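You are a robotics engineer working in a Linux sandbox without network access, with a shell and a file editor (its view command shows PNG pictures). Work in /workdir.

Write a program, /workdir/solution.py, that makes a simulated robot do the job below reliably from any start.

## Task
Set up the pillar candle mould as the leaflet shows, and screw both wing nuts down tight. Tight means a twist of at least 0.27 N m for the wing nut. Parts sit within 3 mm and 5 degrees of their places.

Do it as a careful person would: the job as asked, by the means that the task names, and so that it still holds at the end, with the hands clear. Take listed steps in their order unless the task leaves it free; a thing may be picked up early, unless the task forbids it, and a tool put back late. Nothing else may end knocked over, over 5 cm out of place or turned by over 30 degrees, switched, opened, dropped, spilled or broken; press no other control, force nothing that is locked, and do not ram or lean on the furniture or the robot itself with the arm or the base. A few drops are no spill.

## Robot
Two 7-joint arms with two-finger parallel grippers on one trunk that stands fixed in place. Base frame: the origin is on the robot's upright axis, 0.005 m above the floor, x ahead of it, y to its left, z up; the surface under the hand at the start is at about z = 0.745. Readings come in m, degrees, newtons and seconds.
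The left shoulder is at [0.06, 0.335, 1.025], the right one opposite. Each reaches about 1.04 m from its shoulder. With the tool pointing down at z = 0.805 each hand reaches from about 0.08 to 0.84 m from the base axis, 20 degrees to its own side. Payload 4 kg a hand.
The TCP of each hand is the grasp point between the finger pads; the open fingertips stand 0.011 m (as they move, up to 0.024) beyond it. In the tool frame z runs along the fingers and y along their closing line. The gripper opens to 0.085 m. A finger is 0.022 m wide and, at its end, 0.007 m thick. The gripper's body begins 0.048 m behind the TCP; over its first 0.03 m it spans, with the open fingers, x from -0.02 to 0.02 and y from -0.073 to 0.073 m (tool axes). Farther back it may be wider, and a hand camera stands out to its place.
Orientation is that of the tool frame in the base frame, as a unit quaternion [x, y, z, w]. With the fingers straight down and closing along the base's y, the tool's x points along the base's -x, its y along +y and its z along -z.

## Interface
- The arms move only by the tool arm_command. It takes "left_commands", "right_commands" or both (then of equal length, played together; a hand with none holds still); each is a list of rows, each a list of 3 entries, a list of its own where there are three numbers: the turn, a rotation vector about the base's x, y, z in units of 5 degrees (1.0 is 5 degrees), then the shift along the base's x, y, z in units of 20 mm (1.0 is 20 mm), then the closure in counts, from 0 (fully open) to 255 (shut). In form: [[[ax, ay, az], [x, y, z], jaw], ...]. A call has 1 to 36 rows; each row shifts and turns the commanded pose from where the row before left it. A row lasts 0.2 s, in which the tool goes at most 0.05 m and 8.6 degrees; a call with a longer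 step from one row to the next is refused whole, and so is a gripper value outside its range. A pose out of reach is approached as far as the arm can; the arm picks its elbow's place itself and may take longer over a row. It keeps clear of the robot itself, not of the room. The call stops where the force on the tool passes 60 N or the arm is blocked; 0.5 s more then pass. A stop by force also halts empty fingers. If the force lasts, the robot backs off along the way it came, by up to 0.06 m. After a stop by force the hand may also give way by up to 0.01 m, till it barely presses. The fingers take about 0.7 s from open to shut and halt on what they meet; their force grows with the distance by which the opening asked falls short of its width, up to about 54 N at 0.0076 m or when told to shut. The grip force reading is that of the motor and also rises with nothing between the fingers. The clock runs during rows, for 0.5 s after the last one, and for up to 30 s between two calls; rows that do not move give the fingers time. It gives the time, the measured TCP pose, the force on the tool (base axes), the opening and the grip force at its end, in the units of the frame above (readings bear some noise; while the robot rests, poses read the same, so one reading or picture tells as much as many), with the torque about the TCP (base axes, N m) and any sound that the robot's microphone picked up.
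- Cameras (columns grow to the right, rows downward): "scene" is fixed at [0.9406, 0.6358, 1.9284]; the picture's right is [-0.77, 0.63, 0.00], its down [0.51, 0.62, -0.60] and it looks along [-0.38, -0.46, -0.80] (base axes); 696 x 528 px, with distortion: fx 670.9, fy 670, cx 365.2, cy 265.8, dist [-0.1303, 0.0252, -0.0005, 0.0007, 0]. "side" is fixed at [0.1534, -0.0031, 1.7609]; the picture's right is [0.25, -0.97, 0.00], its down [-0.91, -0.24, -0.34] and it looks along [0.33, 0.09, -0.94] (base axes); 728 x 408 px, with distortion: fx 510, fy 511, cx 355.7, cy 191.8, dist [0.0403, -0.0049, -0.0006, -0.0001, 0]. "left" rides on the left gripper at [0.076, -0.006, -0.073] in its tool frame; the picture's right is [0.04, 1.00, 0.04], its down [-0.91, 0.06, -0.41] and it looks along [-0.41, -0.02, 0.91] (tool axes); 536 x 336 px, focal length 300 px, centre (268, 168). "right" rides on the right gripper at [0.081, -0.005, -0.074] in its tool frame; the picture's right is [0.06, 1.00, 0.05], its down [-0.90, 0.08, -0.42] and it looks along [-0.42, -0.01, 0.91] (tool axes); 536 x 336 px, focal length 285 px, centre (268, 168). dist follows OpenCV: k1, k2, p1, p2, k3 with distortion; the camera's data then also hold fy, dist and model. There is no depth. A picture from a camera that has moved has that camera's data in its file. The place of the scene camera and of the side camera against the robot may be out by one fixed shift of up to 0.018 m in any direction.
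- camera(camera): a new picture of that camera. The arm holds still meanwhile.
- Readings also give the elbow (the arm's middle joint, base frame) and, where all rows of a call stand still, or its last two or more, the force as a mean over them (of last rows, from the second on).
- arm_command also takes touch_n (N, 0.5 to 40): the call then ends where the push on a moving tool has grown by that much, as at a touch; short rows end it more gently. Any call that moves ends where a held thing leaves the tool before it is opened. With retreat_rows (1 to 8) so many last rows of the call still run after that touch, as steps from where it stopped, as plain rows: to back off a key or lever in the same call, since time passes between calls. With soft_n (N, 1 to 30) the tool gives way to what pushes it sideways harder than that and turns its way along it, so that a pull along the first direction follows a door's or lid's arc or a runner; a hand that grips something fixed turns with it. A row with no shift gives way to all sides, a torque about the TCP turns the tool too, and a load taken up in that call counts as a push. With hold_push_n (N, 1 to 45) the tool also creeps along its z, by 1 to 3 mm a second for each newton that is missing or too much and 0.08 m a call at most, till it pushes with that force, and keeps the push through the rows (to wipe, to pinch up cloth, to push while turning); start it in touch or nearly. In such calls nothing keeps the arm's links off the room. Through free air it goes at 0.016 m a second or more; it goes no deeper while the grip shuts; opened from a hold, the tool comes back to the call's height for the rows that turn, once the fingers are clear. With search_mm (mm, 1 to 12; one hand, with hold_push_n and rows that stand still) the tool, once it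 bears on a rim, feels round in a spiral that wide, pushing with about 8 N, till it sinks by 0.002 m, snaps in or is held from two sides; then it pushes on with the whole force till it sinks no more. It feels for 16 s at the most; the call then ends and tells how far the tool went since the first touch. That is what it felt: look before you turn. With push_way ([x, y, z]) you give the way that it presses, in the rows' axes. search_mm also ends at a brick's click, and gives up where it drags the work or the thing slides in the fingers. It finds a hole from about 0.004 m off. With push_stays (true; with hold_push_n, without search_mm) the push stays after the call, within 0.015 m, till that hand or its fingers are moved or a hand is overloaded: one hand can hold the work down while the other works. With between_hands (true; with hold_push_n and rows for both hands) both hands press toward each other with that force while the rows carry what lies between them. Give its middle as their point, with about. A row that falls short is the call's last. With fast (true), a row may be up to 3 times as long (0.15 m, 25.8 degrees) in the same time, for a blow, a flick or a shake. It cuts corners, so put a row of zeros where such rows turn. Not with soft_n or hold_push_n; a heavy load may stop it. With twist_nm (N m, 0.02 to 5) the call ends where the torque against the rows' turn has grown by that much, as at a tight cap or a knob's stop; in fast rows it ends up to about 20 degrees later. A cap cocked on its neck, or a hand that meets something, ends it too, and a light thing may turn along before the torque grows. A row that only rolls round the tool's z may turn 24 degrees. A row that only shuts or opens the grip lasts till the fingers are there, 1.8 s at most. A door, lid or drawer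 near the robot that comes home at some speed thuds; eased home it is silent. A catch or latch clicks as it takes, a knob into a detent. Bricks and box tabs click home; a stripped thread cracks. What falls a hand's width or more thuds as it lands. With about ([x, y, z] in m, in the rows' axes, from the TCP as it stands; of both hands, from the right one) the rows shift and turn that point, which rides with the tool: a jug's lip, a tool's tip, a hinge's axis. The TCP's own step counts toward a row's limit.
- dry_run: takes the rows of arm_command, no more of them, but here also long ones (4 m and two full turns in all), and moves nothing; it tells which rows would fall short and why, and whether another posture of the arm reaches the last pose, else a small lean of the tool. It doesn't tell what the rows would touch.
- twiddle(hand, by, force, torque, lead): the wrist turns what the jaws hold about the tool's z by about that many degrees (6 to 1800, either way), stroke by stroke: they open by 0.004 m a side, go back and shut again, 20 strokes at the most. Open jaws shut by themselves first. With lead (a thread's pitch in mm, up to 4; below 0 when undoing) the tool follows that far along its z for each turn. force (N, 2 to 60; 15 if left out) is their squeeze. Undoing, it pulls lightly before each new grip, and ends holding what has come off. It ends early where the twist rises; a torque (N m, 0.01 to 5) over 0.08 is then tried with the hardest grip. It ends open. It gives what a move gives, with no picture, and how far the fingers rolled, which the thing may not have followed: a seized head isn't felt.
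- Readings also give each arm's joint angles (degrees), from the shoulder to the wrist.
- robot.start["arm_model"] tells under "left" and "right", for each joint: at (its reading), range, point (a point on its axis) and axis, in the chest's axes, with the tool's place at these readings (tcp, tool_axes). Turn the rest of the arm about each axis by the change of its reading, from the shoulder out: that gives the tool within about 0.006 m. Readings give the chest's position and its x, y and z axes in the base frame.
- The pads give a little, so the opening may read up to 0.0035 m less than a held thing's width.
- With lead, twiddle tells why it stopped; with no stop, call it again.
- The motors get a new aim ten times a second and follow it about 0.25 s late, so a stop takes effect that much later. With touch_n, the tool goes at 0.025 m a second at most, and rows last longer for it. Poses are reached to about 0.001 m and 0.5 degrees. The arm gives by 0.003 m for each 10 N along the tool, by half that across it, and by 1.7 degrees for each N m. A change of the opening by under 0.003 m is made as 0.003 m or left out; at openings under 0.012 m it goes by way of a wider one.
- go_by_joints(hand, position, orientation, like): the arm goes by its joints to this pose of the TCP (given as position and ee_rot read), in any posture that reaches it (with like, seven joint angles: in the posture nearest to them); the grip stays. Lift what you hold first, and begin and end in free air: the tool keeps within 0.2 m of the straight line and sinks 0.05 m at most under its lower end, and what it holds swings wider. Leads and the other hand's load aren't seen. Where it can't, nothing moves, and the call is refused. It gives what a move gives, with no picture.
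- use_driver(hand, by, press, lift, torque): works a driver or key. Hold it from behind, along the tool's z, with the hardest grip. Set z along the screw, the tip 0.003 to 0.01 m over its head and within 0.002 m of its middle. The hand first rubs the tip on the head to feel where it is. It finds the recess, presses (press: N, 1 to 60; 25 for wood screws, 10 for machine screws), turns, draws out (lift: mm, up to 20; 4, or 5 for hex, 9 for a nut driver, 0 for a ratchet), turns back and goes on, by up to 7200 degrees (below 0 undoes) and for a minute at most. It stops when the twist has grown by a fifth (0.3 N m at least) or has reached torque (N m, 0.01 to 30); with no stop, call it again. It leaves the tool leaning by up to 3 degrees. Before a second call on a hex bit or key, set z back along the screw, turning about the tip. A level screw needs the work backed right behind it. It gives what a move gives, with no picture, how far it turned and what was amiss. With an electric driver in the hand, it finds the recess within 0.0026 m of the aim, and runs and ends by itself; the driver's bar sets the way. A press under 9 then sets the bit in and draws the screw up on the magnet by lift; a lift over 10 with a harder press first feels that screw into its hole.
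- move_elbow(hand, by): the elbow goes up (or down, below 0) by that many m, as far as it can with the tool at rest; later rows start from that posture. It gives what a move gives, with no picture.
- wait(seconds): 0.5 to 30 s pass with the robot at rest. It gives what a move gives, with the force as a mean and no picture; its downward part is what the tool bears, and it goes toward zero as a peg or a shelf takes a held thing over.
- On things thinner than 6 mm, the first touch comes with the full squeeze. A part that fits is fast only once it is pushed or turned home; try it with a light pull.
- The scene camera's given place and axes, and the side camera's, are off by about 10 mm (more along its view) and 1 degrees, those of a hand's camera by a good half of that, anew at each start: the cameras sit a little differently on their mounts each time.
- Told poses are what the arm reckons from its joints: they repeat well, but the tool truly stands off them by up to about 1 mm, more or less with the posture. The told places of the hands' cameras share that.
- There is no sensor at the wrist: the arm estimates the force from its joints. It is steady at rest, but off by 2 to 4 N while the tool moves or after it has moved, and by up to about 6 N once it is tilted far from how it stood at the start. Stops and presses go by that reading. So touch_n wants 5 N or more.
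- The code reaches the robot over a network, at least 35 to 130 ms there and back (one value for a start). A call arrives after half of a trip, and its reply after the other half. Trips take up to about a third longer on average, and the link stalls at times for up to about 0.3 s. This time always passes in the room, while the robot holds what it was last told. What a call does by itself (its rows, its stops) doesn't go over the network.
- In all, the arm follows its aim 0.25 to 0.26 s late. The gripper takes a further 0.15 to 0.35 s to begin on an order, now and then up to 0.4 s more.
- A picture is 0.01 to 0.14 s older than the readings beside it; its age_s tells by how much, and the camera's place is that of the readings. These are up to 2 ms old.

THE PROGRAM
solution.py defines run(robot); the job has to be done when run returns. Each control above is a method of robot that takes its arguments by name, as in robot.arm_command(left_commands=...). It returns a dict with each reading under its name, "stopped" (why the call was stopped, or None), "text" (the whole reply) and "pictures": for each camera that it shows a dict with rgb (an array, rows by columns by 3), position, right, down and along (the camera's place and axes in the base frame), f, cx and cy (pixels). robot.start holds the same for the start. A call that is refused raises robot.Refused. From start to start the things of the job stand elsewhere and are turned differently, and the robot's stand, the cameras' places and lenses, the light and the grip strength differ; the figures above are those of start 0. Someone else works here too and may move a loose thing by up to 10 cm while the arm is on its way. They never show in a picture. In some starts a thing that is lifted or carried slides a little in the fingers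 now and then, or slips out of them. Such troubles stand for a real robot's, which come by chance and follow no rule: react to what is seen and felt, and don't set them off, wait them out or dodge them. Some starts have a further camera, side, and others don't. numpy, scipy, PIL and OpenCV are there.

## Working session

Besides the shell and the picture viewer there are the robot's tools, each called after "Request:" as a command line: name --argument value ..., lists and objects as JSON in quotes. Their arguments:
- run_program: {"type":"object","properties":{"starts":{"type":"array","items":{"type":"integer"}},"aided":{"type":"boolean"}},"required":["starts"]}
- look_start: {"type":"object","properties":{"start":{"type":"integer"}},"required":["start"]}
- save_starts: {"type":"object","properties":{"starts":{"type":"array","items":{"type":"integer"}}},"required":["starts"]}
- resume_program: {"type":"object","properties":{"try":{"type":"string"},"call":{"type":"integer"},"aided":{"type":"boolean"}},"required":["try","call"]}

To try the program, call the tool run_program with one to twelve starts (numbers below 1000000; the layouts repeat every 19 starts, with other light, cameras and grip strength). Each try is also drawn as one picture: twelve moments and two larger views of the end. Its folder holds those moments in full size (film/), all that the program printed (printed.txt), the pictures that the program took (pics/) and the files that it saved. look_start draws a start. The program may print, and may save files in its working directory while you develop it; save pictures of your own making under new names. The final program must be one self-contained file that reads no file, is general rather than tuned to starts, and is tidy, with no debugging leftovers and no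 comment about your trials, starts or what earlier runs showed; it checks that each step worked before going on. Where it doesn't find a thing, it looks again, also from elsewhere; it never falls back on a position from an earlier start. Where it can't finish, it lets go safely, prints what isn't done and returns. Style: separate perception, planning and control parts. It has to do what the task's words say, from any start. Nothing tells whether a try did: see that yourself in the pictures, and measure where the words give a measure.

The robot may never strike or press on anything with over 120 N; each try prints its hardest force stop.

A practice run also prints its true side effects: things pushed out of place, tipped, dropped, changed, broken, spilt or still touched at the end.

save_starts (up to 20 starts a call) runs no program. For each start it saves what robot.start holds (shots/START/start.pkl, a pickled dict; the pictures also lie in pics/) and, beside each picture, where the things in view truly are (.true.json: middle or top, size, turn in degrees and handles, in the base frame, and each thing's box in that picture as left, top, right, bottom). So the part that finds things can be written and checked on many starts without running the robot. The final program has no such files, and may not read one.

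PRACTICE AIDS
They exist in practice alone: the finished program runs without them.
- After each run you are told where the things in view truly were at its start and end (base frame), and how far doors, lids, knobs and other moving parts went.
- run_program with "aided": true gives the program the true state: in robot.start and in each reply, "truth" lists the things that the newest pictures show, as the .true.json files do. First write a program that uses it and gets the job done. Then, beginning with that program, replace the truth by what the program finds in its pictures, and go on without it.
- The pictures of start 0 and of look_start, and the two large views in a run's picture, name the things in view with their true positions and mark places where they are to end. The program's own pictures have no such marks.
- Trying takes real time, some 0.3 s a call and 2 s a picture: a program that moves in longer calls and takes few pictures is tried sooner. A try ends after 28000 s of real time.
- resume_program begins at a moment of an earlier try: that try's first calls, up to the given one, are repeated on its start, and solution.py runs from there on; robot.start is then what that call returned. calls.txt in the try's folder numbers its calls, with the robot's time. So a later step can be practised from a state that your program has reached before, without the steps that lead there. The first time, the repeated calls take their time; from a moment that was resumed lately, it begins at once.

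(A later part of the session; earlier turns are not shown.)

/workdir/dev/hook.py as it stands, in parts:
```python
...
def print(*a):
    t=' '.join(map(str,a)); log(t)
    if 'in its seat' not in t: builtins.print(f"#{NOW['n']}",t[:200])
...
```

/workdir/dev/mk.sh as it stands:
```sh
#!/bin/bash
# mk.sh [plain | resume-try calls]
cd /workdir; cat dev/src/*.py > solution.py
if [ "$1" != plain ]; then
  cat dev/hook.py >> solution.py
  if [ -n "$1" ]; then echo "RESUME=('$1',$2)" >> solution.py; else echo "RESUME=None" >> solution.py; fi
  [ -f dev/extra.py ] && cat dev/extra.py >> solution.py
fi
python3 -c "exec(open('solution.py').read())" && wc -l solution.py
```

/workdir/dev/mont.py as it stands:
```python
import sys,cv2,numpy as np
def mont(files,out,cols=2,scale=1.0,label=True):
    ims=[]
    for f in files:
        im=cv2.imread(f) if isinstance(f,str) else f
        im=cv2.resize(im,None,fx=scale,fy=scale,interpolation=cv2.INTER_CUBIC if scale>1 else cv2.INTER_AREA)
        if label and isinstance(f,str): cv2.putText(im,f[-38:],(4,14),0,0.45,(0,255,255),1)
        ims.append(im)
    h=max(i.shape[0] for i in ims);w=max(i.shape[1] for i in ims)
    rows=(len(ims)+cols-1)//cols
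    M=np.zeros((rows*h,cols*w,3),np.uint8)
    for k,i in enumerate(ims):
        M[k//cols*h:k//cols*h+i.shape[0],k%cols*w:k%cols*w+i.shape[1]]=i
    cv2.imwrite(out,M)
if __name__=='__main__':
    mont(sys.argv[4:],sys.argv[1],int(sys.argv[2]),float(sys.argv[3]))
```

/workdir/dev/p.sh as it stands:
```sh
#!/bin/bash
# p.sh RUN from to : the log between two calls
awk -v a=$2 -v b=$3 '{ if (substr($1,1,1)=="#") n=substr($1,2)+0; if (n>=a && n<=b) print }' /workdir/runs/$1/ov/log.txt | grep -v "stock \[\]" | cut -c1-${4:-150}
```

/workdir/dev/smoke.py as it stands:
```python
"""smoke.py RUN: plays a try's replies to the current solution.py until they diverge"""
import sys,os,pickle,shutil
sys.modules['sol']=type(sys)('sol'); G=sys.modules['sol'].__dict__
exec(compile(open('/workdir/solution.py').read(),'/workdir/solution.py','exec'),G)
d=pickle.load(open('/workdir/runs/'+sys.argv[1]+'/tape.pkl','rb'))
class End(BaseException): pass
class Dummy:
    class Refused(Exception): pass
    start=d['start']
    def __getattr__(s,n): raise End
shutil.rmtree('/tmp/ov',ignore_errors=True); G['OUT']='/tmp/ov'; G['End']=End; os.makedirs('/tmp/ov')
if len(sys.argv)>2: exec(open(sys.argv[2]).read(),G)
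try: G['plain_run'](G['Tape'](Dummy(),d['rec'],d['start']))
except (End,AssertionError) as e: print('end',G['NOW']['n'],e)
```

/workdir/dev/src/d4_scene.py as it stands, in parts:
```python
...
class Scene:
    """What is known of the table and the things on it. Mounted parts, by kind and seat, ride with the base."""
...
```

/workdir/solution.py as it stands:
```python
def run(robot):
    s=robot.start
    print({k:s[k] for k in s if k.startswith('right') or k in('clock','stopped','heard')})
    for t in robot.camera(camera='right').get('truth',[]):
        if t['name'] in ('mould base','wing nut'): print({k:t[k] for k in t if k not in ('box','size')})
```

Request:
resume_program --try "042_start129" --call 506 --aided true

```text
start 129: the program ran to its end; ended at 817 s after 1 calls; force stops 0; side effects: mould nut is still touched; picture: runs/043_start129/film.png
truly, at the start (base frame, m): mould base middle [0.456, -0.007, 0.824], turned 0.0 degrees; wick pin middle [0.609, 0.247, 0.828], turned 158.0 degrees; mould half middle [0.402, 0.249, 0.819], turned 19.0 degrees; mould half middle [0.507, 0.233, 0.819], turned -60.0 degrees; clamp band middle [0.446, -0.305, 0.78], turned -150.0 degrees; top bar middle [0.59, -0.329, 0.782], turned -99.0 degrees; wing nut middle [0.56, -0.209, 0.775], turned 153.0 degrees; wing nut middle [0.542, -0.432, 0.775], turned -80.0 degrees; mould clamp board middle [0.516, -0.318, 0.767], turned -99.0 degrees; mould half board middle [0.474, 0.281, 0.763], turned -85.0 degrees; mould leaflet middle [0.777, -0.053, 0.89], turned -88.0 degrees
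truly, at the end (base frame, m): mould base middle [0.47, -0.046, 0.824], turned 39.0 degrees; wick pin middle [0.47, -0.047, 0.825], turned 150.0 degrees; mould half middle [0.481, -0.037, 0.82], turned 38.0 degrees; mould half middle [0.459, -0.055, 0.82], turned -142.0 degrees; clamp band middle [0.47, -0.047, 0.826], turned -142.0 degrees; top bar middle [0.47, -0.046, 0.876], turned -141.0 degrees; wing nut middle [0.519, -0.007, 0.899], turned 63.0 degrees; wing nut middle [0.421, -0.086, 0.892], turned -166.0 degrees; mould leaflet middle [0.777, -0.053, 0.89], turned -88.0 degrees; mould half board middle [0.474, 0.281, 0.763], turned -85.0 degrees; mould clamp board middle [0.516, -0.318, 0.767], turned -99.0 degrees
{'stopped': None, 'clock': 816.8, 'right_position': [0.519, -0.0062, 0.9269], 'right_ee_rot': [0.852, 0.524, 0.003, -0.001], 'right_ft_force': [-1.8, -2.9, 6.8], 'right_ft_torque': [-0.25, -0.21, -0.05], 'right_width': 0.0035, 'right_grip_force': 79.8, 'right_joint angles': [8.0, 53.5, -62.2, 70.3, 46.2, 81.0, -2.2], 'right_elbow': [0.3931, -0.292, 1.2801], "right joints allow a turn about the tool's z of": [240.0, -190.0]}
{'name': 'mould base', 'centre': [0.47, -0.046, 0.824], 'yaw': 39.0, 'tilt': 0, 'foot_top_z': [0.757, 0.89]}
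{'name': 'wing nut', 'centre': [0.519, -0.007, 0.899], 'yaw': 63.0, 'tilt': 0, 'foot_top_z': [0.888, 0.91]}
{'name': 'wing nut', 'centre': [0.421, -0.086, 0.892], 'yaw': -166.0, 'tilt': 0, 'foot_top_z': [0.881, 0.903]}
```

Request:
resume_program --try "042_start129" --call 504 --aided true

```text
start 129: the program ran to its end; ended at 814 s after 1 calls; force stops 0; side effects: the hand isn't clear of mould nut; picture: runs/044_start129/film.png
truly, at the start (base frame, m): mould base middle [0.456, -0.007, 0.824], turned 0.0 degrees; wick pin middle [0.609, 0.247, 0.828], turned 158.0 degrees; mould half middle [0.402, 0.249, 0.819], turned 19.0 degrees; mould half middle [0.507, 0.233, 0.819], turned -60.0 degrees; clamp band middle [0.446, -0.305, 0.78], turned -150.0 degrees; top bar middle [0.59, -0.329, 0.782], turned -99.0 degrees; wing nut middle [0.56, -0.209, 0.775], turned 153.0 degrees; wing nut middle [0.542, -0.432, 0.775], turned -80.0 degrees; mould clamp board middle [0.516, -0.318, 0.767], turned -99.0 degrees; mould half board middle [0.474, 0.281, 0.763], turned -85.0 degrees; mould leaflet middle [0.777, -0.053, 0.89], turned -88.0 degrees
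truly, at the end (base frame, m): mould base middle [0.456, -0.007, 0.824], turned 0.0 degrees; wick pin middle [0.456, -0.007, 0.825], turned 113.0 degrees; mould half middle [0.47, -0.006, 0.82], turned 0.0 degrees; mould half middle [0.442, -0.006, 0.82], turned 180.0 degrees; clamp band middle [0.456, -0.006, 0.826], turned 180.0 degrees; top bar middle [0.456, -0.006, 0.876], turned -180.0 degrees; wing nut middle [0.519, -0.006, 0.899], turned 35.0 degrees; wing nut middle [0.393, -0.007, 0.892], turned 156.0 degrees; mould leaflet middle [0.777, -0.053, 0.89], turned -88.0 degrees; mould half board middle [0.474, 0.281, 0.763], turned -85.0 degrees; mould clamp board middle [0.516, -0.318, 0.767], turned -99.0 degrees
{'stopped': None, 'clock': 814.1, 'right_position': [0.519, -0.0054, 0.9273], 'right_ee_rot': [0.851, 0.525, 0.003, -0.001], 'right_ft_force': [0.7, 1.2, 0.8], 'right_ft_torque': [0.04, -0.02, -0.05], 'right_width': 0.0495, 'right_grip_force': 0.1, 'right_joint angles': [8.0, 53.5, -62.4, 70.3, 46.2, 81.0, -2.2], 'right_elbow': [0.3931, -0.292, 1.2801], "right joints allow a turn about the tool's z of": [240.0, -190.0]}
{'name': 'mould base', 'centre': [0.456, -0.007, 0.824], 'yaw': 0.0, 'tilt': 0, 'foot_top_z': [0.757, 0.89]}
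{'name': 'wing nut', 'centre': [0.519, -0.006, 0.899], 'yaw': 35.0, 'tilt': 0, 'foot_top_z': [0.888, 0.91]}
{'name': 'wing nut', 'centre': [0.393, -0.007, 0.892], 'yaw': 156.0, 'tilt': 0, 'foot_top_z': [0.881, 0.903]}
```

```bash
cd /workdir; cp dev/final_v2.py solution.py; cat > /tmp/st.py <<'E'
import glob,re,numpy as np
tot=0; D=[]
for f in sorted(glob.glob('runs/0[2-4]*/ov/log.txt')):
    prev=None
    for l in open(f):
        m=re.match(r'#(\d+) \d+s stroke (-?\d+)>(-?\d+).*? nut ([\d.]+) .*mould (\w+) ([\d.]+) \[.*?\] (-?[\d.]+)',l)
        if ' plan ' in l: prev=None
        if not m: continue
        a,b=int(m[2]),int(m[3]); exp=0 if prev is None else prev-180
        d=(a-exp+90)%180-90; D.append((d,float(m[4]),prev is None))
        if abs(d)>4 or abs(float(m[7]))>4: print(f.split('/')[1],m[1],'first' if prev is None else '',d,'agree',m[4],'base turn',m[7],'RETRY'*('RETRY' in l))
        prev=b
D=np.array(D); print(len(D),np.percentile(D[:,1],[0,1,5,50]),np.percentile(D[D[:,2]>0,1],[0,1,5,50]))
E
python3 /tmp/st.py | tail -60
```

```text
023_start24 551  -28 agree 0.79 base turn 0.1 
023_start24 568  -29 agree 0.77 base turn -0.0 
023_start24 583  -28 agree 0.76 base turn 0.1 
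023_start24 605  -25 agree 0.78 base turn -0.1 
023_start24 620  -24 agree 0.80 base turn -0.0 
023_start24 635  -21 agree 0.79 base turn 0.0 
023_start24 650  -31 agree 0.76 base turn 0.0 
023_start24 666  -24 agree 0.78 base turn -0.1 
023_start24 681  -30 agree 0.79 base turn 0.0 
023_start24 697  -28 agree 0.79 base turn -0.1 
023_start24 712  -25 agree 0.78 base turn 0.0 
023_start24 727  -25 agree 0.78 base turn 0.0 
023_start24 742  -25 agree 0.81 base turn -0.0 
023_start24 757  -24 agree 0.79 base turn -0.0 
023_start24 772  -25 agree 0.80 base turn 0.0 
023_start24 789  -33 agree 0.78 base turn -0.0 
023_start24 805  -26 agree 0.79 base turn 0.0 
023_start24 821  -30 agree 0.77 base turn 0.0 
023_start24 836  -29 agree 0.77 base turn -0.0 
023_start24 851  -24 agree 0.79 base turn -0.0 
023_start24 867  -24 agree 0.79 base turn -0.0 
023_start24 882  -29 agree 0.77 base turn -0.0 
023_start24 901  -32 agree 0.79 base turn 0.0 
023_start24 913  -32 agree 0.77 base turn -0.0 
023_start24 984 first -90 agree 0.84 base turn 0.7 
023_start24 1177  -10 agree 0.75 base turn -0.0 
023_start24 1190  -21 agree 0.73 base turn 0.1 
023_start24 1203  -19 agree 0.72 base turn -0.0 
023_start24 1219  -25 agree 0.74 base turn -0.1 
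023_start24 1234  -25 agree 0.72 base turn -0.0 
023_start24 1248  -20 agree 0.73 base turn 0.1 
023_start24 1263  -27 agree 0.78 base turn -0.1 
023_start24 1279  -23 agree 0.70 base turn -0.0 
023_start24 1296  -29 agree 0.76 base turn 0.1 
023_start24 1311  -24 agree 0.73 base turn -0.1 
023_start24 1332  -24 agree 0.78 base turn -0.1 
023_start24 1347  -23 agree 0.72 base turn 0.1 
023_start24 1363  -23 agree 0.74 base turn -0.0 
023_start24 1378  -23 agree 0.71 base turn -0.0 
023_start24 1393  -25 agree 0.76 base turn 0.1 
023_start24 1408  -25 agree 0.75 base turn -0.1 
023_start24 1421  -20 agree 0.76 base turn 0.2 
023_start24 1436  -23 agree 0.73 base turn -0.2 
023_start24 1451  -30 agree 0.77 base turn 0.1 
023_start24 1467  -25 agree 0.71 base turn -0.0 
023_start24 1482  -25 agree 0.75 base turn -0.1 
023_start24 1498  -30 agree 0.77 base turn -0.0 
023_start24 1513  -22 agree 0.74 base turn -0.0 
023_start24 1528  -29 agree 0.75 base turn -0.0 
023_start24 1543  -20 agree 0.76 base turn 0.1 
023_start24 1556  -29 agree 0.75 base turn -0.1 
023_start26 422 first -90 agree 0.73 base turn -0.7 
023_start26 650 first -90 agree 0.82 base turn 0.3 
023_start36 276 first -90 agree 0.75 base turn 1.0 
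023_start36 334  -7 agree 0.33 base turn 0.5 
023_start36 343  6 agree 0.78 base turn -1.3 
023_start36 462 first -90 agree 0.79 base turn 0.1 
026_start47 621  11 agree 0.30 base turn 1.4 
035_start103 411  -8 agree 0.38 base turn -1.0 
1902 [0.3  0.68 0.71 0.78] [0.64 0.65 0.67 0.75]
```

```bash
cd /workdir; sed -n 75,261p dev/src/d1_fit.py; python3 - <<'E'
import cv2
im=cv2.imread('/workdir/runs/042_start129/pics/552_right.png')[160:310,190:350]
cv2.imwrite('/workdir/view/n552.png',cv2.resize(cv2.convertScaleAbs(im,alpha=1.6),None,fx=4,fy=4,interpolation=cv2.INTER_CUBIC))
E
```

```text
        rise = np.linalg.inv(self.lens)[2]
        self.downward = columns * rise[0] + rows * rise[1] + rise[2] < -0.1

    @property
    def pose(self):
        return self.stance.pose @ self.mount.pose

    @property
    def lens(self):
        """From a ray in the base frame's axes to its pixel, in homogeneous form."""
        return np.r_[np.c_[np.eye(2) * self.focal, self.centre], [Z]] @ self.pose[:3, :3].T

    def pose_of(self, body):
        return self.stance.pose @ body.pose if body.held else body.pose

    def project(self, points):
        local = apply(inverse(self.pose), points)
        depth = np.maximum(local[..., 2], 1e-3)
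        return local[..., :2] / depth[..., None] * self.focal + self.centre, depth

    def frames(self, pixels, margin=3):
        return ((pixels > margin) & (pixels < np.array(self.rgb.shape[1::-1]) - 1 - margin)).all(axis=-1)

    def shows(self, points, others):
        """Which points are in the picture and not behind the other bodies."""
        shown = self.frames(self.project(points)[0])
        for other in others:
            local = inverse(self.pose_of(other))
            shown[shown] = ~other.shape.hides(apply(local, self.pose[:3, 3]), apply(local, points[shown]),
                                              HALO.get(other.kind, 0.3) * MM)
        return shown

    def silhouette(self, bodies, grown=0):
        """Which pixels the bodies cover."""
        mask = np.zeros(self.rgb.shape[:2], np.uint8)
        for body in bodies:
            for corners in body.shape.corners:
                pixels, depth = self.project(apply(self.pose_of(body), corners))
                if depth.min() > 0.01:
                    cv2.fillConvexPoly(mask, cv2.convexHull(np.round(pixels).astype(np.int32)), 1)
        return cv2.dilate(mask, disc(grown)) > 0

    def outline(self, body, others=()):
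        """The body's edge points that show: places, pixels and the edges' normals in the picture."""
        pose = self.pose_of(body)
        points, tangents = body.shape.edges_from(apply(inverse(pose), self.pose[:3, 3]))
        points, tangents = apply(pose, points), tangents @ pose[:3, :3].T
        pixels, depth = self.project(points)
        along = self.project(points + tangents * 1e-4)[0] - pixels
        shown = np.linalg.norm(along, axis=1) * depth / self.focal > 0.3e-4
        shown &= self.shows(points, [other for other in (*others, self.fingers) if other is not body])
        return points[shown], pixels[shown], unit(along[shown]) @ np.array([[0, 1], [-1, 0]])

    def find_edges(self, pixels, normals, reach):
        """For each pixel the way along its normal to the likeliest edge, and that edge's clarity (0 to 1)."""
        if not len(pixels):
            return np.zeros(0), np.zeros(0)
        steps = np.arange(-reach - 1.5, reach + 1.6, 0.5)
        places = pixels[:, None] + steps[:, None] * normals[:, None]
        sideways = (normals @ np.array([[0, 1.5], [-1.5, 0]]))[:, None]
        profile = sum(sample(smoothed(self), places + k * sideways) for k in (-1, 0, 1)) / 3
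        slope = np.linalg.norm(profile[:, 4:] - profile[:, :-4], axis=2)
        before, here, after = slope[:, :-2], slope[:, 1:-1], slope[:, 2:]
        offsets = steps[3:-3] + 0.25 * (after - before) / np.maximum(2 * here - before - after, 1e-6)
        floor = 4 + 0.06 * profile.mean(axis=(1, 2))[:, None]
        clarity = np.where((here >= before) & (here > after), np.clip(1 - floor / (here + 1e-6), 0, 1), 0)
        merit = clarity * here ** 0.3 * np.exp(-1.5 * (steps[3:-3] / reach) ** 2)
        best = np.arange(len(pixels)), merit.argmax(axis=1)
        return np.where(clarity[best] > 0, offsets[best], 0), clarity[best]


@lru_cache(maxsize=12)
def smoothed(view):
    return cv2.GaussianBlur(view.rgb.astype(np.float32), (0, 0), 0.6)


def sample(image, pixels):
    return cv2.remap(image, pixels.astype(np.float32), None, cv2.INTER_LINEAR, borderMode=cv2.BORDER_REPLICATE)


@lru_cache(maxsize=10)
def edge_maps(view):
    """For each of eight directions, how near each pixel is to a clear edge with that normal."""
    image = smoothed(view)
    gx, gy = (cv2.Sobel(image, -1, dx, 1 - dx, scale=1 / 8) for dx in (1, 0))
    cos, sin = (cv2.GaussianBlur(term.sum(axis=2), (0, 0), 0.7) for term in (gx * gx - gy * gy, 2 * gx * gy))
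    strength, angle = np.sqrt((gx * gx + gy * gy).sum(axis=2)), np.arctan2(sin, cos) / 2
    pixels, normals = np.indices(angle.shape)[::-1].transpose(1, 2, 0), np.dstack([np.cos(angle), np.sin(angle)])
    crest = (strength >= sample(strength, pixels + normals)) & (strength >= sample(strength, pixels - normals))
    clarity = crest * np.clip(1.3 - 1.3 * (2.5 + 0.03 * image.mean(axis=2)) / (strength + 1e-6), 0, 1)
    maps = np.zeros((8, *angle.shape), np.float32)
    for i in range(8):
        own = clarity * np.clip(1.6 - abs((angle * 8 / np.pi - i + 4) % 8 - 4), 0, 1)
        maps[i, 1:-1, 1:-1] = np.max([share * cv2.dilate(own, disc(radius))
                                      for radius, share in enumerate((1, 0.85, 0.5, 0.2))], axis=0)[1:-1, 1:-1]
    return maps - 0.6 * maps.mean(axis=0)


def disc(radius):
    return cv2.getStructuringElement(cv2.MORPH_ELLIPSE, (2 * int(radius) + 1,) * 2)


def lattice(reach, step):
    """The points of a square grid about the origin."""
    line = np.arange(-(reach // step), reach // step + 1) * step
    return np.stack(np.meshgrid(line, line), axis=-1).reshape(-1, 2)


def edge_support(view, columns, rows, normals):
    """The evidence that edges with these normals pass through the pixels, summed along the last axis."""
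    maps = edge_maps(view)
    _, height, width = maps.shape
    layers = np.round(np.arctan2(normals[:, 1], normals[:, 0]) * 8 / np.pi).astype(np.int32) % 8
    columns, rows = (np.clip(at + 0.5, 0, size - 1).astype(np.int32) for at, size in ((columns, width), (rows, height)))
    return maps.take((layers * height + rows) * width + columns).sum(axis=-1)


def match_edges(view, pixels, normals, reach):
    """As View.find_edges; beyond a reach of 8 pixels the outline is first slid as a whole."""
    if reach <= 8 or len(pixels) < 10:
        return view.find_edges(pixels, normals, min(reach, 8))
    slides, few = lattice(reach, 2), slice(None, None, len(pixels) // 150 + 1)
    support = edge_support(view, *(pixels[few].T[:, None] + slides.T[..., None]), normals[few])
    support = ndimage.gaussian_filter(support.reshape(int(np.sqrt(len(slides))), -1), 0.8).ravel()
    slide = slides[(support * (1 - 0.15 * (slides ** 2).sum(axis=1) / reach ** 2)).argmax()]
    miss, clarity = view.find_edges(pixels + slide, normals, 6)
    return miss + normals @ slide, clarity


def fit(sightings, free, others=(), reaches=(8, 5, 3, 2, 2), sized=None):
    """Moves the free beliefs until the bodies' edges lie on those in the pictures.

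    sightings are pairs of a view and a body. The body given as sized may also grow or
    shrink; the factor by which it did is returned.
    """
    column = {belief: slice(6 * i, 6 * i + 6) for i, belief in enumerate(free)}
    count, growth = 6 * len(free) + 1, 1.0
    for reach in reaches:
        rows, misses, weights = [], [], []
        for view, body in sightings:
            points, pixels, normals = view.outline(body, others)
            miss, clarity = match_edges(view, pixels, normals, reach)
            depth = view.project(points)[1]
            pull = np.c_[normals * view.focal, -((pixels - view.centre) * normals).sum(axis=1)]
            pull = pull / depth[:, None] @ view.pose[:3, :3].T
            links = [(view.mount, view.pose, -1), (body.belief, view.pose_of(body), 1)]
            if not body.held:
                links.append((view.stance, view.stance.pose, -1))
            row = np.zeros((len(points), count))
            for belief, pose, sign in links:
                if belief in column:
                    axes = pose[:3, :3] @ belief.pose[:3, :3].T
                    row[:, column[belief]] = sign * np.c_[pull @ axes, np.cross(points - pose[:3, 3], pull) @ axes]
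            if body is sized:
                row[:, -1] = ((points - body.pose[:3, 3]) * pull).sum(axis=1)
            rows.append(row)
            misses.append(miss)
            weights.append(clarity * min(1.0, 120 / (len(points) + 1)))
        rows, misses, weights = np.vstack(rows), np.concatenate(misses), np.concatenate(weights)
        stiffness = np.concatenate([belief.doubt() for belief in free] + [[0.05]]) ** -2
        drift = np.concatenate([belief.drift() for belief in free] + [[0]])
        change = np.zeros(count)
        for spread in np.geomspace(reach, max(0.5, reach / 5), 5):
            trust = weights / (1 + ((misses - rows @ change) / spread) ** 2) ** 1.5
            change = np.linalg.solve((rows.T * trust) @ rows + np.diag(stiffness),
                                     (rows.T * trust) @ misses - stiffness * drift)
        for belief in free:
            belief.correct(change[column[belief]])
        if sized:
            sized.shape = sized.shape.scaled(1 + change[-1])
            growth *= 1 + change[-1]
    return growth


def agreement(views, body, others=()):
    """The share of the body's visible edges that the pictures bear out; those in a rare direction weigh more."""
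    found = total = 0.0
    for view in views:
        _, pixels, normals = view.outline(body, others)
        miss, clarity = view.find_edges(pixels, normals, 3)
        spread = normals.T @ normals / (len(miss) + 1) + 0.03 * np.eye(2)
        weights = (normals @ np.linalg.inv(spread) * normals).sum(axis=1) / 1.9
        found += weights @ (np.minimum(1, 2 * clarity) * np.exp(-0.5 * miss ** 2))
        total += weights.sum()
    return found / (total + 10)
```

View /workdir/view/n552.png

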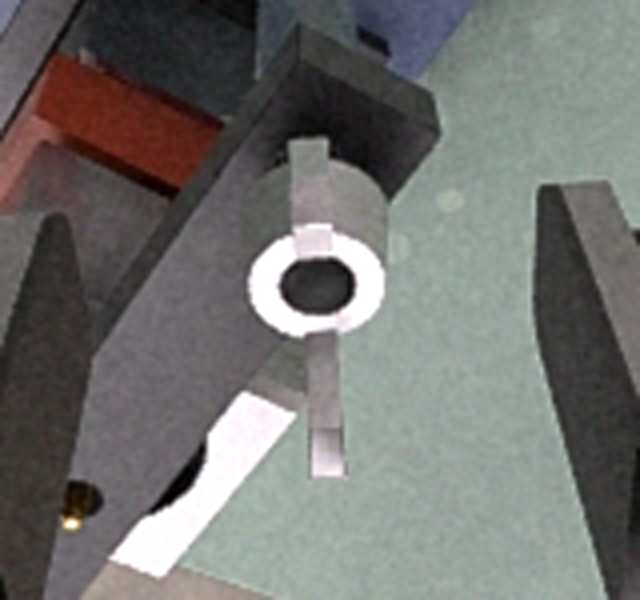

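```bash
cd /workdir; export OMP_NUM_THREADS=1 OPENBLAS_NUM_THREADS=1; dev/p.sh 035_start103 395 425 | cut -c1-220; dev/p.sh 026_start47 605 635 | cut -c1-220; dev/p.sh 023_start36 320 345 | cut -c1-220; ls runs/035_start103/ov | grep -E "^04[01]"; ls runs/026_start47/ov | grep -E "^06[12]"; ls runs/023_start36/ov | grep -E "^03[23]"; python3 dev/mont.py view/bad.png 6 1 $(ls runs/035_start103/ov/04[01]*nut.jpg runs/026_start47/ov/06[12]*nut.jpg runs/023_start36/ov/03[23]*nut.jpg)
```

```text
#401 630s stroke -92>88 w3.6>3.6 sunk 2.6 nut 0.78 [-2.6 -2.4 -0.] gap 1.0 err [-0.1 -0.7 -1.2] mould True 0.81 [1.6 1.7 -0.] 1.2 | 24/-.10 29/-.05 32
#411 647s stroke -100>80 w3.6>3.6 sunk 1.9 nut 0.38 [-0.2 -0.6 0.9] gap 1.2 err [1.7 1.8 0.] mould True 0.37 [0.1 1.1 0.1] -1.0 | 21/.00 31/-.03 29/.0
#609 984s stroke -93>87 w3.2>3.2 sunk 2.9 nut 0.75 [-0.3 -1.4 0.1] gap 1.9 err [0. -0. -0.3] mould True 0.63 [-0.8 -0.7 0.2] 0.5 | 18/-.12 25/-.11 29/
#621 1004s stroke -82>90 w3.2>3.2 sunk 1.6 nut 0.30 [2.2 -2. -1.3] gap 0.4 err [3.2 0.9 -2.2] mould True 0.37 [1.5 -1.4 -0.4] 1.4 | 18/-.09 29/-.08 32
#633 1025s stroke -90>90 w3.2>3.2 sunk 1.5 nut 0.34 [0.9 -0.9 -0.1] gap -0.3 err [3.1 1.1 -1.9] mould True 0.35 [0.3 -0.6 -0.] 0.5 | 18/-.16 27/-.16 3
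#324 534s stroke -92>88 sunk 0.8 nut 0.76 [1.2 -1.3 -1.2] gap 3.2 err [0.9 -0.3 -0.2] mould True 0.47 [0.3 -0. 0.] 0.6 | 10/.03 10/.19
#334 548s stroke -99>81 sunk 0.5 nut 0.33 [2.7 -1.9 -0.3] gap 2.3 err [2.4 -1.3 -0.8] mould True 0.40 [0.4 -0.3 0.3] 0.5 | 9/.02 14/.03 14/-.02
#343 562s stroke -93>87 sunk 0.5 nut 0.78 [2.4 -2.8 0.1] gap 2.5 err [1. -0.1 -0.2] mould True 0.60 [-0.5 0.2 -0.6] -1.3 | 10/.01 9/.17
0406_061_nut.jpg
0416_062_nut.jpg
0614_077_nut.jpg
0626_078_nut.jpg
0320_049_nut.jpg
0329_050_nut.jpg
0339_051_nut.jpg
```

View /workdir/view/bad.png

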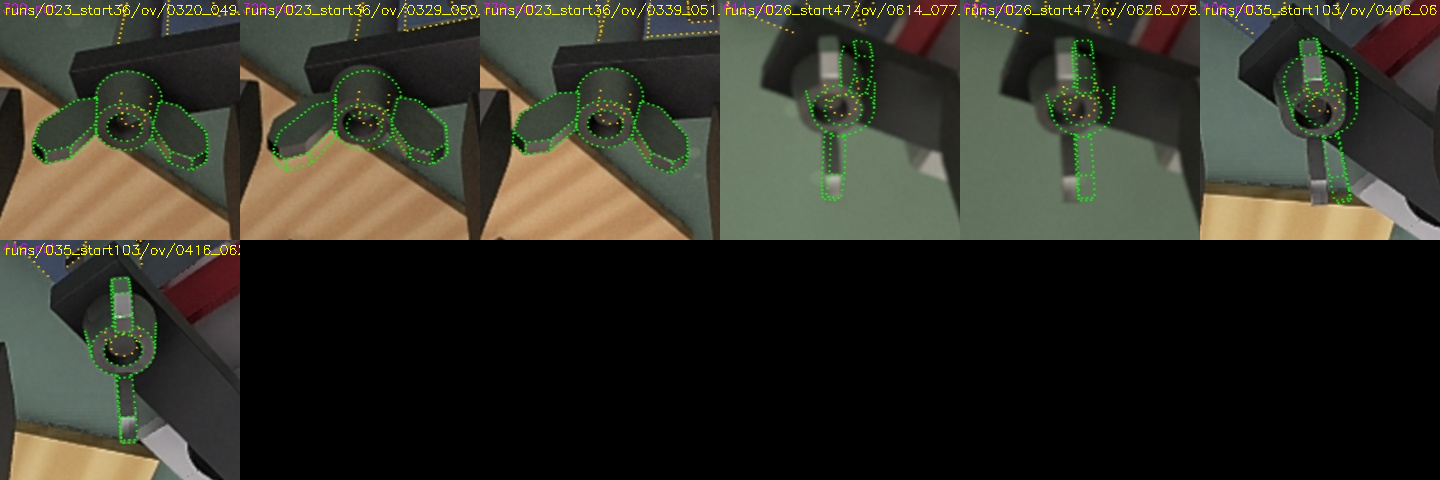

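```bash
cd /workdir; dev/mk.sh
```

```text
2540 solution.py
```

Request:
run_program --starts '[129,133]' --aided true

```text
start 129: the program ran to its end; ended at 955 s after 608 calls; force stops 0; side effects: none; picture: runs/045_start129/film.png
truly, at the start (base frame, m): mould base middle [0.456, -0.007, 0.824], turned 0.0 degrees; wick pin middle [0.609, 0.247, 0.828], turned 158.0 degrees; mould half middle [0.402, 0.249, 0.819], turned 19.0 degrees; mould half middle [0.507, 0.233, 0.819], turned -60.0 degrees; clamp band middle [0.446, -0.305, 0.78], turned -150.0 degrees; top bar middle [0.59, -0.329, 0.782], turned -99.0 degrees; wing nut middle [0.56, -0.209, 0.775], turned 153.0 degrees; wing nut middle [0.542, -0.432, 0.775], turned -80.0 degrees; mould clamp board middle [0.516, -0.318, 0.767], turned -99.0 degrees; mould half board middle [0.474, 0.281, 0.763], turned -85.0 degrees; mould leaflet middle [0.777, -0.053, 0.89], turned -88.0 degrees
truly, at the end (base frame, m): mould base middle [0.455, -0.008, 0.824], turned 1.0 degrees; wick pin middle [0.455, -0.008, 0.825], turned 113.0 degrees; mould half middle [0.47, -0.008, 0.82], turned 1.0 degrees; mould half middle [0.441, -0.008, 0.82], turned -179.0 degrees; clamp band middle [0.456, -0.008, 0.826], turned -179.0 degrees; top bar middle [0.456, -0.008, 0.876], turned -179.0 degrees; wing nut middle [0.518, -0.007, 0.892], turned 73.0 degrees; wing nut middle [0.392, -0.01, 0.892], turned 155.0 degrees; mould half board middle [0.474, 0.281, 0.763], turned -85.0 degrees
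#411 A wing nut is tight.
#604 A wing nut is tight.
#608 The mould is set up and both wing nuts are tight.

start 133: the program ran to its end; ended at 1071 s after 674 calls; force stops 0; side effects: none; picture: runs/045_start133/film.png
truly, at the start (base frame, m): mould base middle [0.547, -0.068, 0.808], turned 105.0 degrees; wick pin middle [0.474, 0.194, 0.813], turned -152.0 degrees; mould half middle [0.492, 0.377, 0.804], turned 47.0 degrees; mould half middle [0.557, 0.354, 0.804], turned -4.0 degrees; clamp band middle [0.49, -0.258, 0.767], turned 121.0 degrees; top bar middle [0.698, -0.285, 0.77], turned 48.0 degrees; wing nut middle [0.535, -0.187, 0.762], turned -172.0 degrees; wing nut middle [0.628, -0.182, 0.762], turned 124.0 degrees; mould clamp board middle [0.612, -0.299, 0.755], turned -88.0 degrees; mould half board middle [0.59, 0.278, 0.751], turned -94.0 degrees
truly, at the end (base frame, m): mould base middle [0.546, -0.043, 0.808], turned 113.0 degrees; wick pin middle [0.546, -0.043, 0.809], turned -155.0 degrees; mould half middle [0.552, -0.055, 0.804], turned -67.0 degrees; mould half middle [0.541, -0.03, 0.804], turned 114.0 degrees; clamp band middle [0.546, -0.043, 0.81], turned -67.0 degrees; top bar middle [0.546, -0.043, 0.857], turned 113.0 degrees; wing nut middle [0.522, 0.012, 0.872], turned -89.0 degrees; wing nut middle [0.569, -0.097, 0.872], turned 72.0 degrees
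#439 A wing nut is tight.
#669 A wing nut is tight.
#674 The mould is set up and both wing nuts are tight.
```

View /workdir/runs/042_start133/film.png

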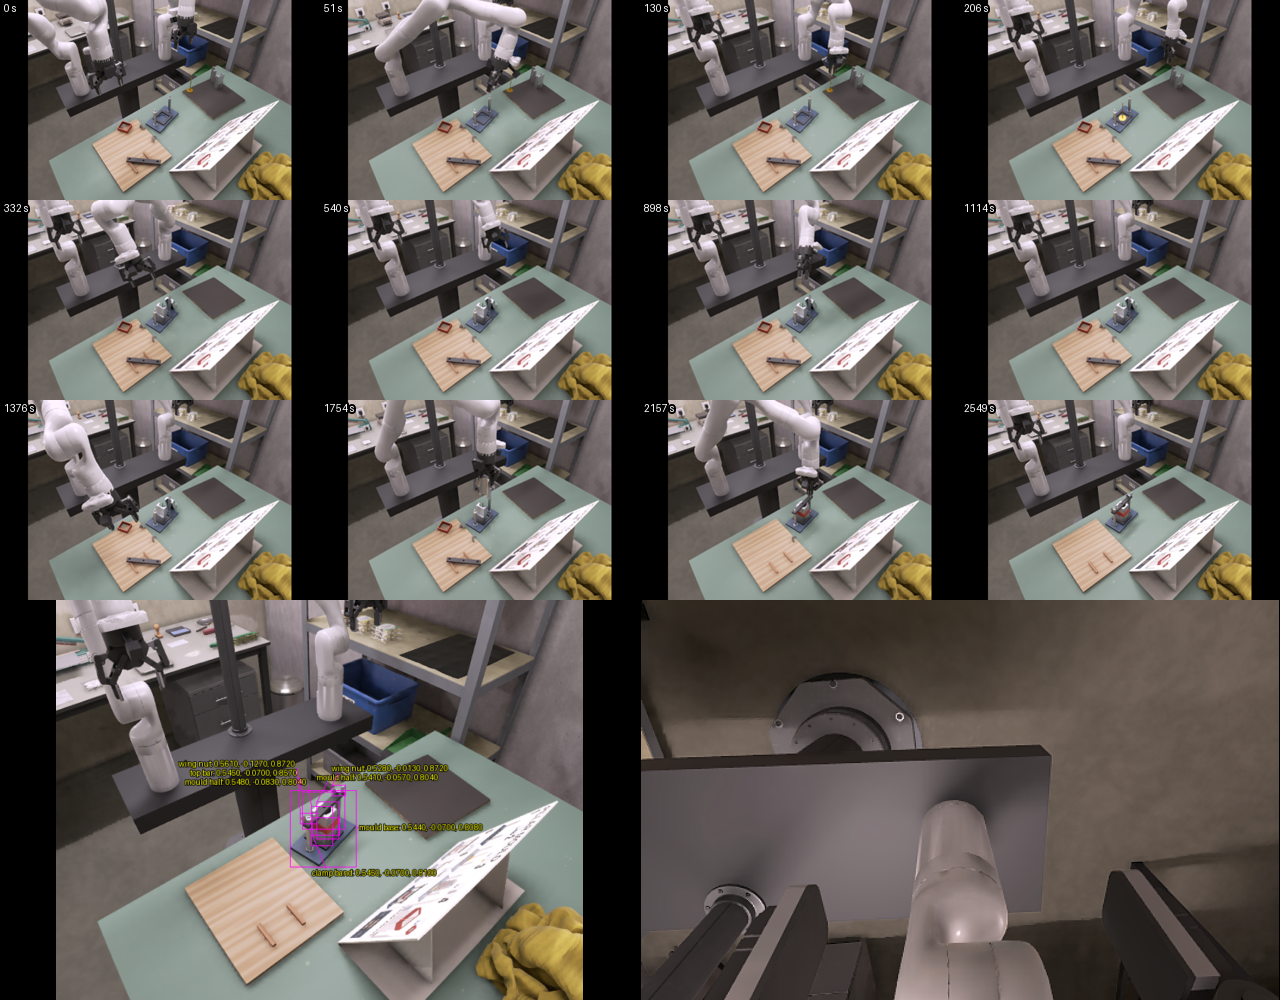

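```bash
cd /workdir; grep -E "stroke|mould True|plan|touch|!!" runs/045_start133/ov/log.txt | cut -c1-215; echo; dev/p.sh 045_start129 465 510 | cut -c1-200
```

```text
#56 117s plan left w3.8 lean 0>0 seat 0 to [546.6 -68.3 753.7] t0 0s
#74 144s mould True 0.80 [-0.1 0.1 0.] -0.1 err [-0.4 -0.5 -0.]
#86 157s seat True pin 0.84 [-0.2 0.7 0.4] err [-0.3 -0.7 1.2] t0/0 mould True 0.77 [0.3 0.2 -0.1] 0.2 err [-0.6 -0.2 -0.1]
#92 164s plan left w47.6 lean 0>0 seat 1 to [546.5 -68.6 757.5] t0 0s
#106 195s mould True 0.73 [-0.6 -0.4 0.3] -0.2 err [-0.1 -0.7 0.2]
#118 208s seat True half 0.85 [0.3 -0.1 0.4] err [0.5 -0.6 1.2] t0/0 mould True 0.69 [0.6 -0.1 -0.5] 0.3 err [-0.2 -0.1 -0.2] pin 0.83
#124 216s plan left w47.6 lean 0>0 seat 0 to [546.7 -67.8 757.3] t0 0s
#140 252s mould True 0.74 [-1.3 0.2 0.3] -0.2 err [-0. -1.4 0.1]
#152 265s seat True half 0.74 [-0.9 0.2 0.5] err [-0.2 -0.1 1.8] t0/0 mould True 0.68 [1.2 0.3 0.2] 0.3 err [-0.6 -0.3 0.2] pin 0.63 half 0.79
#160 281s plan right w54.4 lean 0>0 seat 0 to [546.4 -68.3 800.4] t0 1s
#176 310s mould True 0.62 [0.7 -0.7 -0.5] -0.1 err [-0.1 0.6 -0.3]
#190 330s seat True band 0.69 [0.1 0. -0.2] err [-0.2 0.6 -0.4] t1/0 mould True 0.62 [-0. 0. -0.5] 0.0 err [-0.1 0.6 -0.8] pin 0.62 half 0.65 half 0.61
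#198 339s plan right w19.0 lean 0>0 seat 0 to [546.9 -67.4 851.9] t0 0s
#214 361s mould True 0.66 [0.2 0. 0.8] 0.0 err [-0.2 0.7 0.]
#227 376s seat True bar 0.75 [-0. -0.3 -0.3] err [0.1 0.4 -0.2] t2/0 mould True 0.73 [-0.4 0.1 -0.5] -0.1 err [-0.2 0.3 -0.4] pin 0.37 half 0.60 half 0.59 band 0.65
#233 383s plan right w37.1 lean 6>6 seat None to [532.8 -260.2 767.9] t114 8s
#263 436s plan right w37.1 lean 39>49 seat None to [530.3 -256. 761.1] t26 4s
#293 483s plan right w37.1 lean 0>0 seat 0 to [531. -10.8 868.4] t0 0s
#309 520s mould True 0.77 [-0.1 0. 0.3] 0.1 err [-0.2 0.2 -0.2]
#331 550s stroke -0>94 w3.1>3.6 sunk 3.4 nut 0.70 [0.3 0.1 -0.1] gap 5.8 err [0. -0.1 0.3] mould True 0.73 [-0.2 0.3 0.] -0.1 | 7/-.15 1/-.02S 20/-.01 28/-.02 30/.00 33/-.01 33/-.01 34/.03 33/.04 34/.05 34/.16 33/.0
#340 565s stroke -85>90 w3.6>3.6 sunk 1.0 nut 0.69 [-3.4 -0.5 -0.2] gap 5.6 err [-0.4 0.4 -0.2] mould True 0.76 [0.2 1.7 -0.3] 1.4 | 4/-.06 6/-.12
#349 577s stroke -89>90 w3.6>3.6 sunk 0.8 nut 0.74 [0. -0.2 -0.2] gap 4.8 err [-0.4 0.1 0.1] mould True 0.77 [-0.2 -0.1 0.] 0.1 | 6/-.10 6/-.02
#358 591s stroke -89>90 w3.6>3.6 sunk 0.7 nut 0.72 [0.2 0.1 0.1] gap 4.0 err [-0.2 0.2 0.6] mould True 0.76 [0.1 -0.1 0.2] -0.1 | 6/-.04 5/.02
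#367 607s stroke -89>90 w3.1>3.1 sunk 1.0 nut 0.76 [0.1 -0.1 -0.] gap 3.5 err [-0.1 0.2 -0.] mould True 0.79 [-0.1 -0. -0.] -0.1 | 6/-.15 6/-.01
#376 620s stroke -89>90 w3.6>3.1 sunk 1.1 nut 0.73 [0.1 -0. -0.] gap 2.9 err [-0.1 0.1 0.3] mould True 0.78 [-0.1 -0.1 -0.] -0.0 | 5/-.06 8/-.04
#385 632s stroke -89>90 w3.6>3.6 sunk 0.4 nut 0.75 [-0.2 0.2 -0.] gap 2.2 err [-0.3 0.3 -0.3] mould True 0.75 [0.2 0.2 -0.] -0.1 | 6/.02 7/.01
#397 650s stroke -89>90 w3.6>3.6 sunk 3.7 nut 0.69 [0. 0. -0.1] gap 1.6 err [-0.3 0.3 0.] mould True 0.74 [0. -0. -0.] 0.0 | 19/.03 25/.09 30/.05 32/.06 27/.03
#408 668s stroke -89>90 w3.6>3.6 sunk 3.4 nut 0.73 [-2.5 -0.8 0.1] gap 1.0 err [0.2 0.5 0.5] mould True 0.79 [-0.1 1.5 0.1] 1.2 | 20/-.03 27/-.03 31/-.02 27/.08
#419 688s stroke -90>90 w3.6>3.6 sunk 3.1 nut 0.71 [-0.5 -0. -0.1] gap 0.5 err [-0.3 0.5 -0.2] mould True 0.74 [0.1 0.4 -0.2] 0.1 | 19/-.01 26/-.03 29/-.01 27/-.03
#437 709s stroke -90>-50 w3.1>3.9 sunk 3.0 nut 0.68 [-0.9 -0.2 0.1] gap -0.1 err [-0.2 0.3 0.3] mould True 0.76 [0.1 0.5 0.1] 0.4 | 20/.01 28/.02 33/.00 1/-.20S 22/-.13 28/-.09 32/-.10 34/-.08 34/.42 34/.55 34/.58
#449 727s plan right w37.1 lean 8>6 seat None to [571.8 -270.8 767.9] t114 4s
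#476 768s plan right w37.1 lean 24>64 seat None to [580. -263.7 761.1] t26 3s
#512 832s plan right w37.1 lean 0>0 seat 1 to [561.3 -124.7 868.7] t0 0s
#539 869s mould True 0.69 [24.7 -13.7 0.1] 6.9 err [-0.2 -0.1 -0.]
#545 877s mould True 0.67 [-0.2 -0.3 -0.1] -0.2 err [0.1 -0.1 -0.1]
#557 896s stroke -0>90 w3.1>3.6 sunk 0.4 nut 0.73 [0.2 -0.3 0.3] gap 5.0 err [0.5 -0.4 -0.1] mould True 0.76 [-0.3 -0.1 0.3] 0.0 | 9/-.10 7/-.10
#566 910s stroke -90>90 w3.1>3.6 sunk 0.8 nut 0.76 [-0.2 0.3 0.1] gap 4.7 err [0.3 -0.1 -0.3] mould True 0.58 [0.5 0.2 -0.] 0.1 | 6/-.08 7/-.02
#575 922s stroke -90>90 w3.6>3.6 sunk 0.8 nut 0.73 [-0.1 0.2 0.1] gap 4.4 err [0.2 0. 0.2] mould True 0.63 [0.2 -0. -0.1] -0.1 | 7/-.06 6/.03
#584 935s stroke -90>90 w3.1>3.6 sunk 0.7 nut 0.72 [-0.1 -0.4 0.2] gap 4.0 err [0.1 -0.3 0.8] mould True 0.60 [-0.2 0.3 -0.] 0.0 | 7/.03 8/.07
#593 948s stroke -90>90 w3.1>3.6 sunk 0.8 nut 0.75 [0.1 0.2 -0.1] gap 3.6 err [0.2 -0.1 0.1] mould True 0.64 [0.1 -0.2 -0.3] -0.0 | 6/-.07 7/-.01
#602 961s stroke -90>89 w3.6>3.6 sunk 0.9 nut 0.73 [-0. -0. 0.1] gap 3.0 err [0.2 -0.1 0.6] mould True 0.64 [0. 0.1 0.] 0.1 | 7/-.10 6/-.15
#614 979s stroke -90>89 w3.1>3.6 sunk 3.6 nut 0.75 [-0.3 0.2 0.1] gap 2.5 err [-0. 1. 0.1] mould True 0.67 [0.3 0.1 0.] -0.1 | 20/-.12 27/-.10 30/-.09 32/-.08 27/-.07
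#625 998s stroke -90>90 w3.1>3.6 sunk 3.2 nut 0.75 [-1.4 -0.8 -0.1] gap 2.0 err [-0.4 0.2 0.4] mould True 0.71 [-0.2 0.8 -0.2] -0.7 | 20/-.03 28/.02 31/.02 28/-.02
#636 1016s stroke -90>90 w3.1>3.6 sunk 3.0 nut 0.74 [0.1 -0.3 0.2] gap 1.4 err [-0.3 0.9 0.9] mould True 0.72 [-0.3 -0. 0.2] -0.0 | 20/-.03 26/.03 29/.03 27/.07
#648 1035s stroke -90>90 w3.1>3.6 sunk 3.4 nut 0.76 [-0.4 0. -0.] gap 0.9 err [-0.7 0.9 0.3] mould True 0.73 [0.1 0.4 -0.2] -0.0 | 20/-.03 28/-.04 32/-.02 34/-.03 32/.01
#667 1058s stroke -89>-47 w3.1>3.9 sunk 2.5 nut 0.69 [-0.9 -0.5 -0.] gap 0.3 err [-0.5 0.4 0.7] mould True 0.71 [-0.1 0.4 0.] -0.5 | 18/-.07 26/-.06 30/-.04 32/-.02 1/-.11S 21/-.07 29/-.10 34/-.09 34/.34 34/.38 34/.

#467 752s load nut 0.69 [0.2 0. 0.] [0. 0.2 -0.] err [-0.2 -0.7 -0.5] t0/0
#467 752s mould True 0.45 [0.8 -0.9 -0.3] -0.5 err [0.4 -0.1 -1.3]
#469 754s feel True [-0.4 -0.5 4.2] f [-0.2 -1.3 -1.1]
#478 770s stroke -0>90 w3.5>3.5 sunk 0.3 nut 0.63 [-0.4 -0.6 0.2] gap 6.9 err [-0.1 -0. -0.5] mould True 0.64 [-0.4 0. 0.] -0.2 | 6/.01 6/-.02
#487 783s stroke -90>89 w3.5>3.5 sunk 0.7 nut 0.68 [0.3 -0.3 0.3] gap 6.7 err [0.2 -0.3 0.5] mould True 0.48 [0.5 -0.3 0.2] 0.1 | 5/-.01 6/-.04
#496 795s stroke -90>90 w3.5>3.5 sunk 0.6 nut 0.63 [-0.1 0.1 0.2] gap 6.3 err [0.1 -0.2 0.] mould True 0.49 [-0.1 0.2 0.] -0.1 | 6/-.06 5/-.10
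#505 808s stroke -90>90 w3.5>3.5 sunk 0.6 nut 0.65 [-0.1 0.1 0.1] gap 5.8 err [-0. -0.1 0.5] mould True 0.45 [-0.1 -0.1 -0.1] 0.1 | 6/-.03 6/-.05
```

```bash
cd /workdir; export OMP_NUM_THREADS=1 OPENBLAS_NUM_THREADS=1; mkdir -p /tmp/snap; cat > /tmp/snap.py <<'E'
SN=[]
_old=Scene.follow_nut
def _fn(s,view,seat,exp):
    p=_old(s,view,seat,exp)
    if len(SN)%2==0:
        c=copy.copy(s); c.survey=[]; t=copy.copy(s.table); t.__dict__={'height':t.height}; c.table=t
        pickle.dump((c,view,seat,exp,p,NOW['truth']),open(f"/tmp/snap/{sys.argv[1]}_{NOW['n']}.pkl",'wb'))
    SN.append(1); return p
Scene.follow_nut=_fn
OUT='/tmp/ov_'+sys.argv[1]; os.makedirs(OUT,exist_ok=True)
E
time (printf "045_start129\n045_start133\n041_start118\n041_start37\n041_start102\n041_start109\n041_start42\n041_start94\n" | xargs -P2 -I{} sh -c 'sleep $((RANDOM%3)); python3 dev/smoke.py {} /tmp/snap.py 2>&1 | tail -1'); ls /tmp/snap | wc -l; du -sh /tmp/snap
```

```text
#608 The mould is set up and both wing nuts are tight.
#674 The mould is set up and both wing nuts are tight.
#678 The mould is set up and both wing nuts are tight.
#620 The mould is set up and both wing nuts are tight.
#796 The mould is set up and both wing nuts are tight.
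#677 The mould is set up and both wing nuts are tight.
#705 The mould is set up and both wing nuts are tight.
#742 The mould is set up and both wing nuts are tight.
104
138M	/tmp/snap
real	5m13.872s
user	9m52.598s
sys	0m1.879s
```

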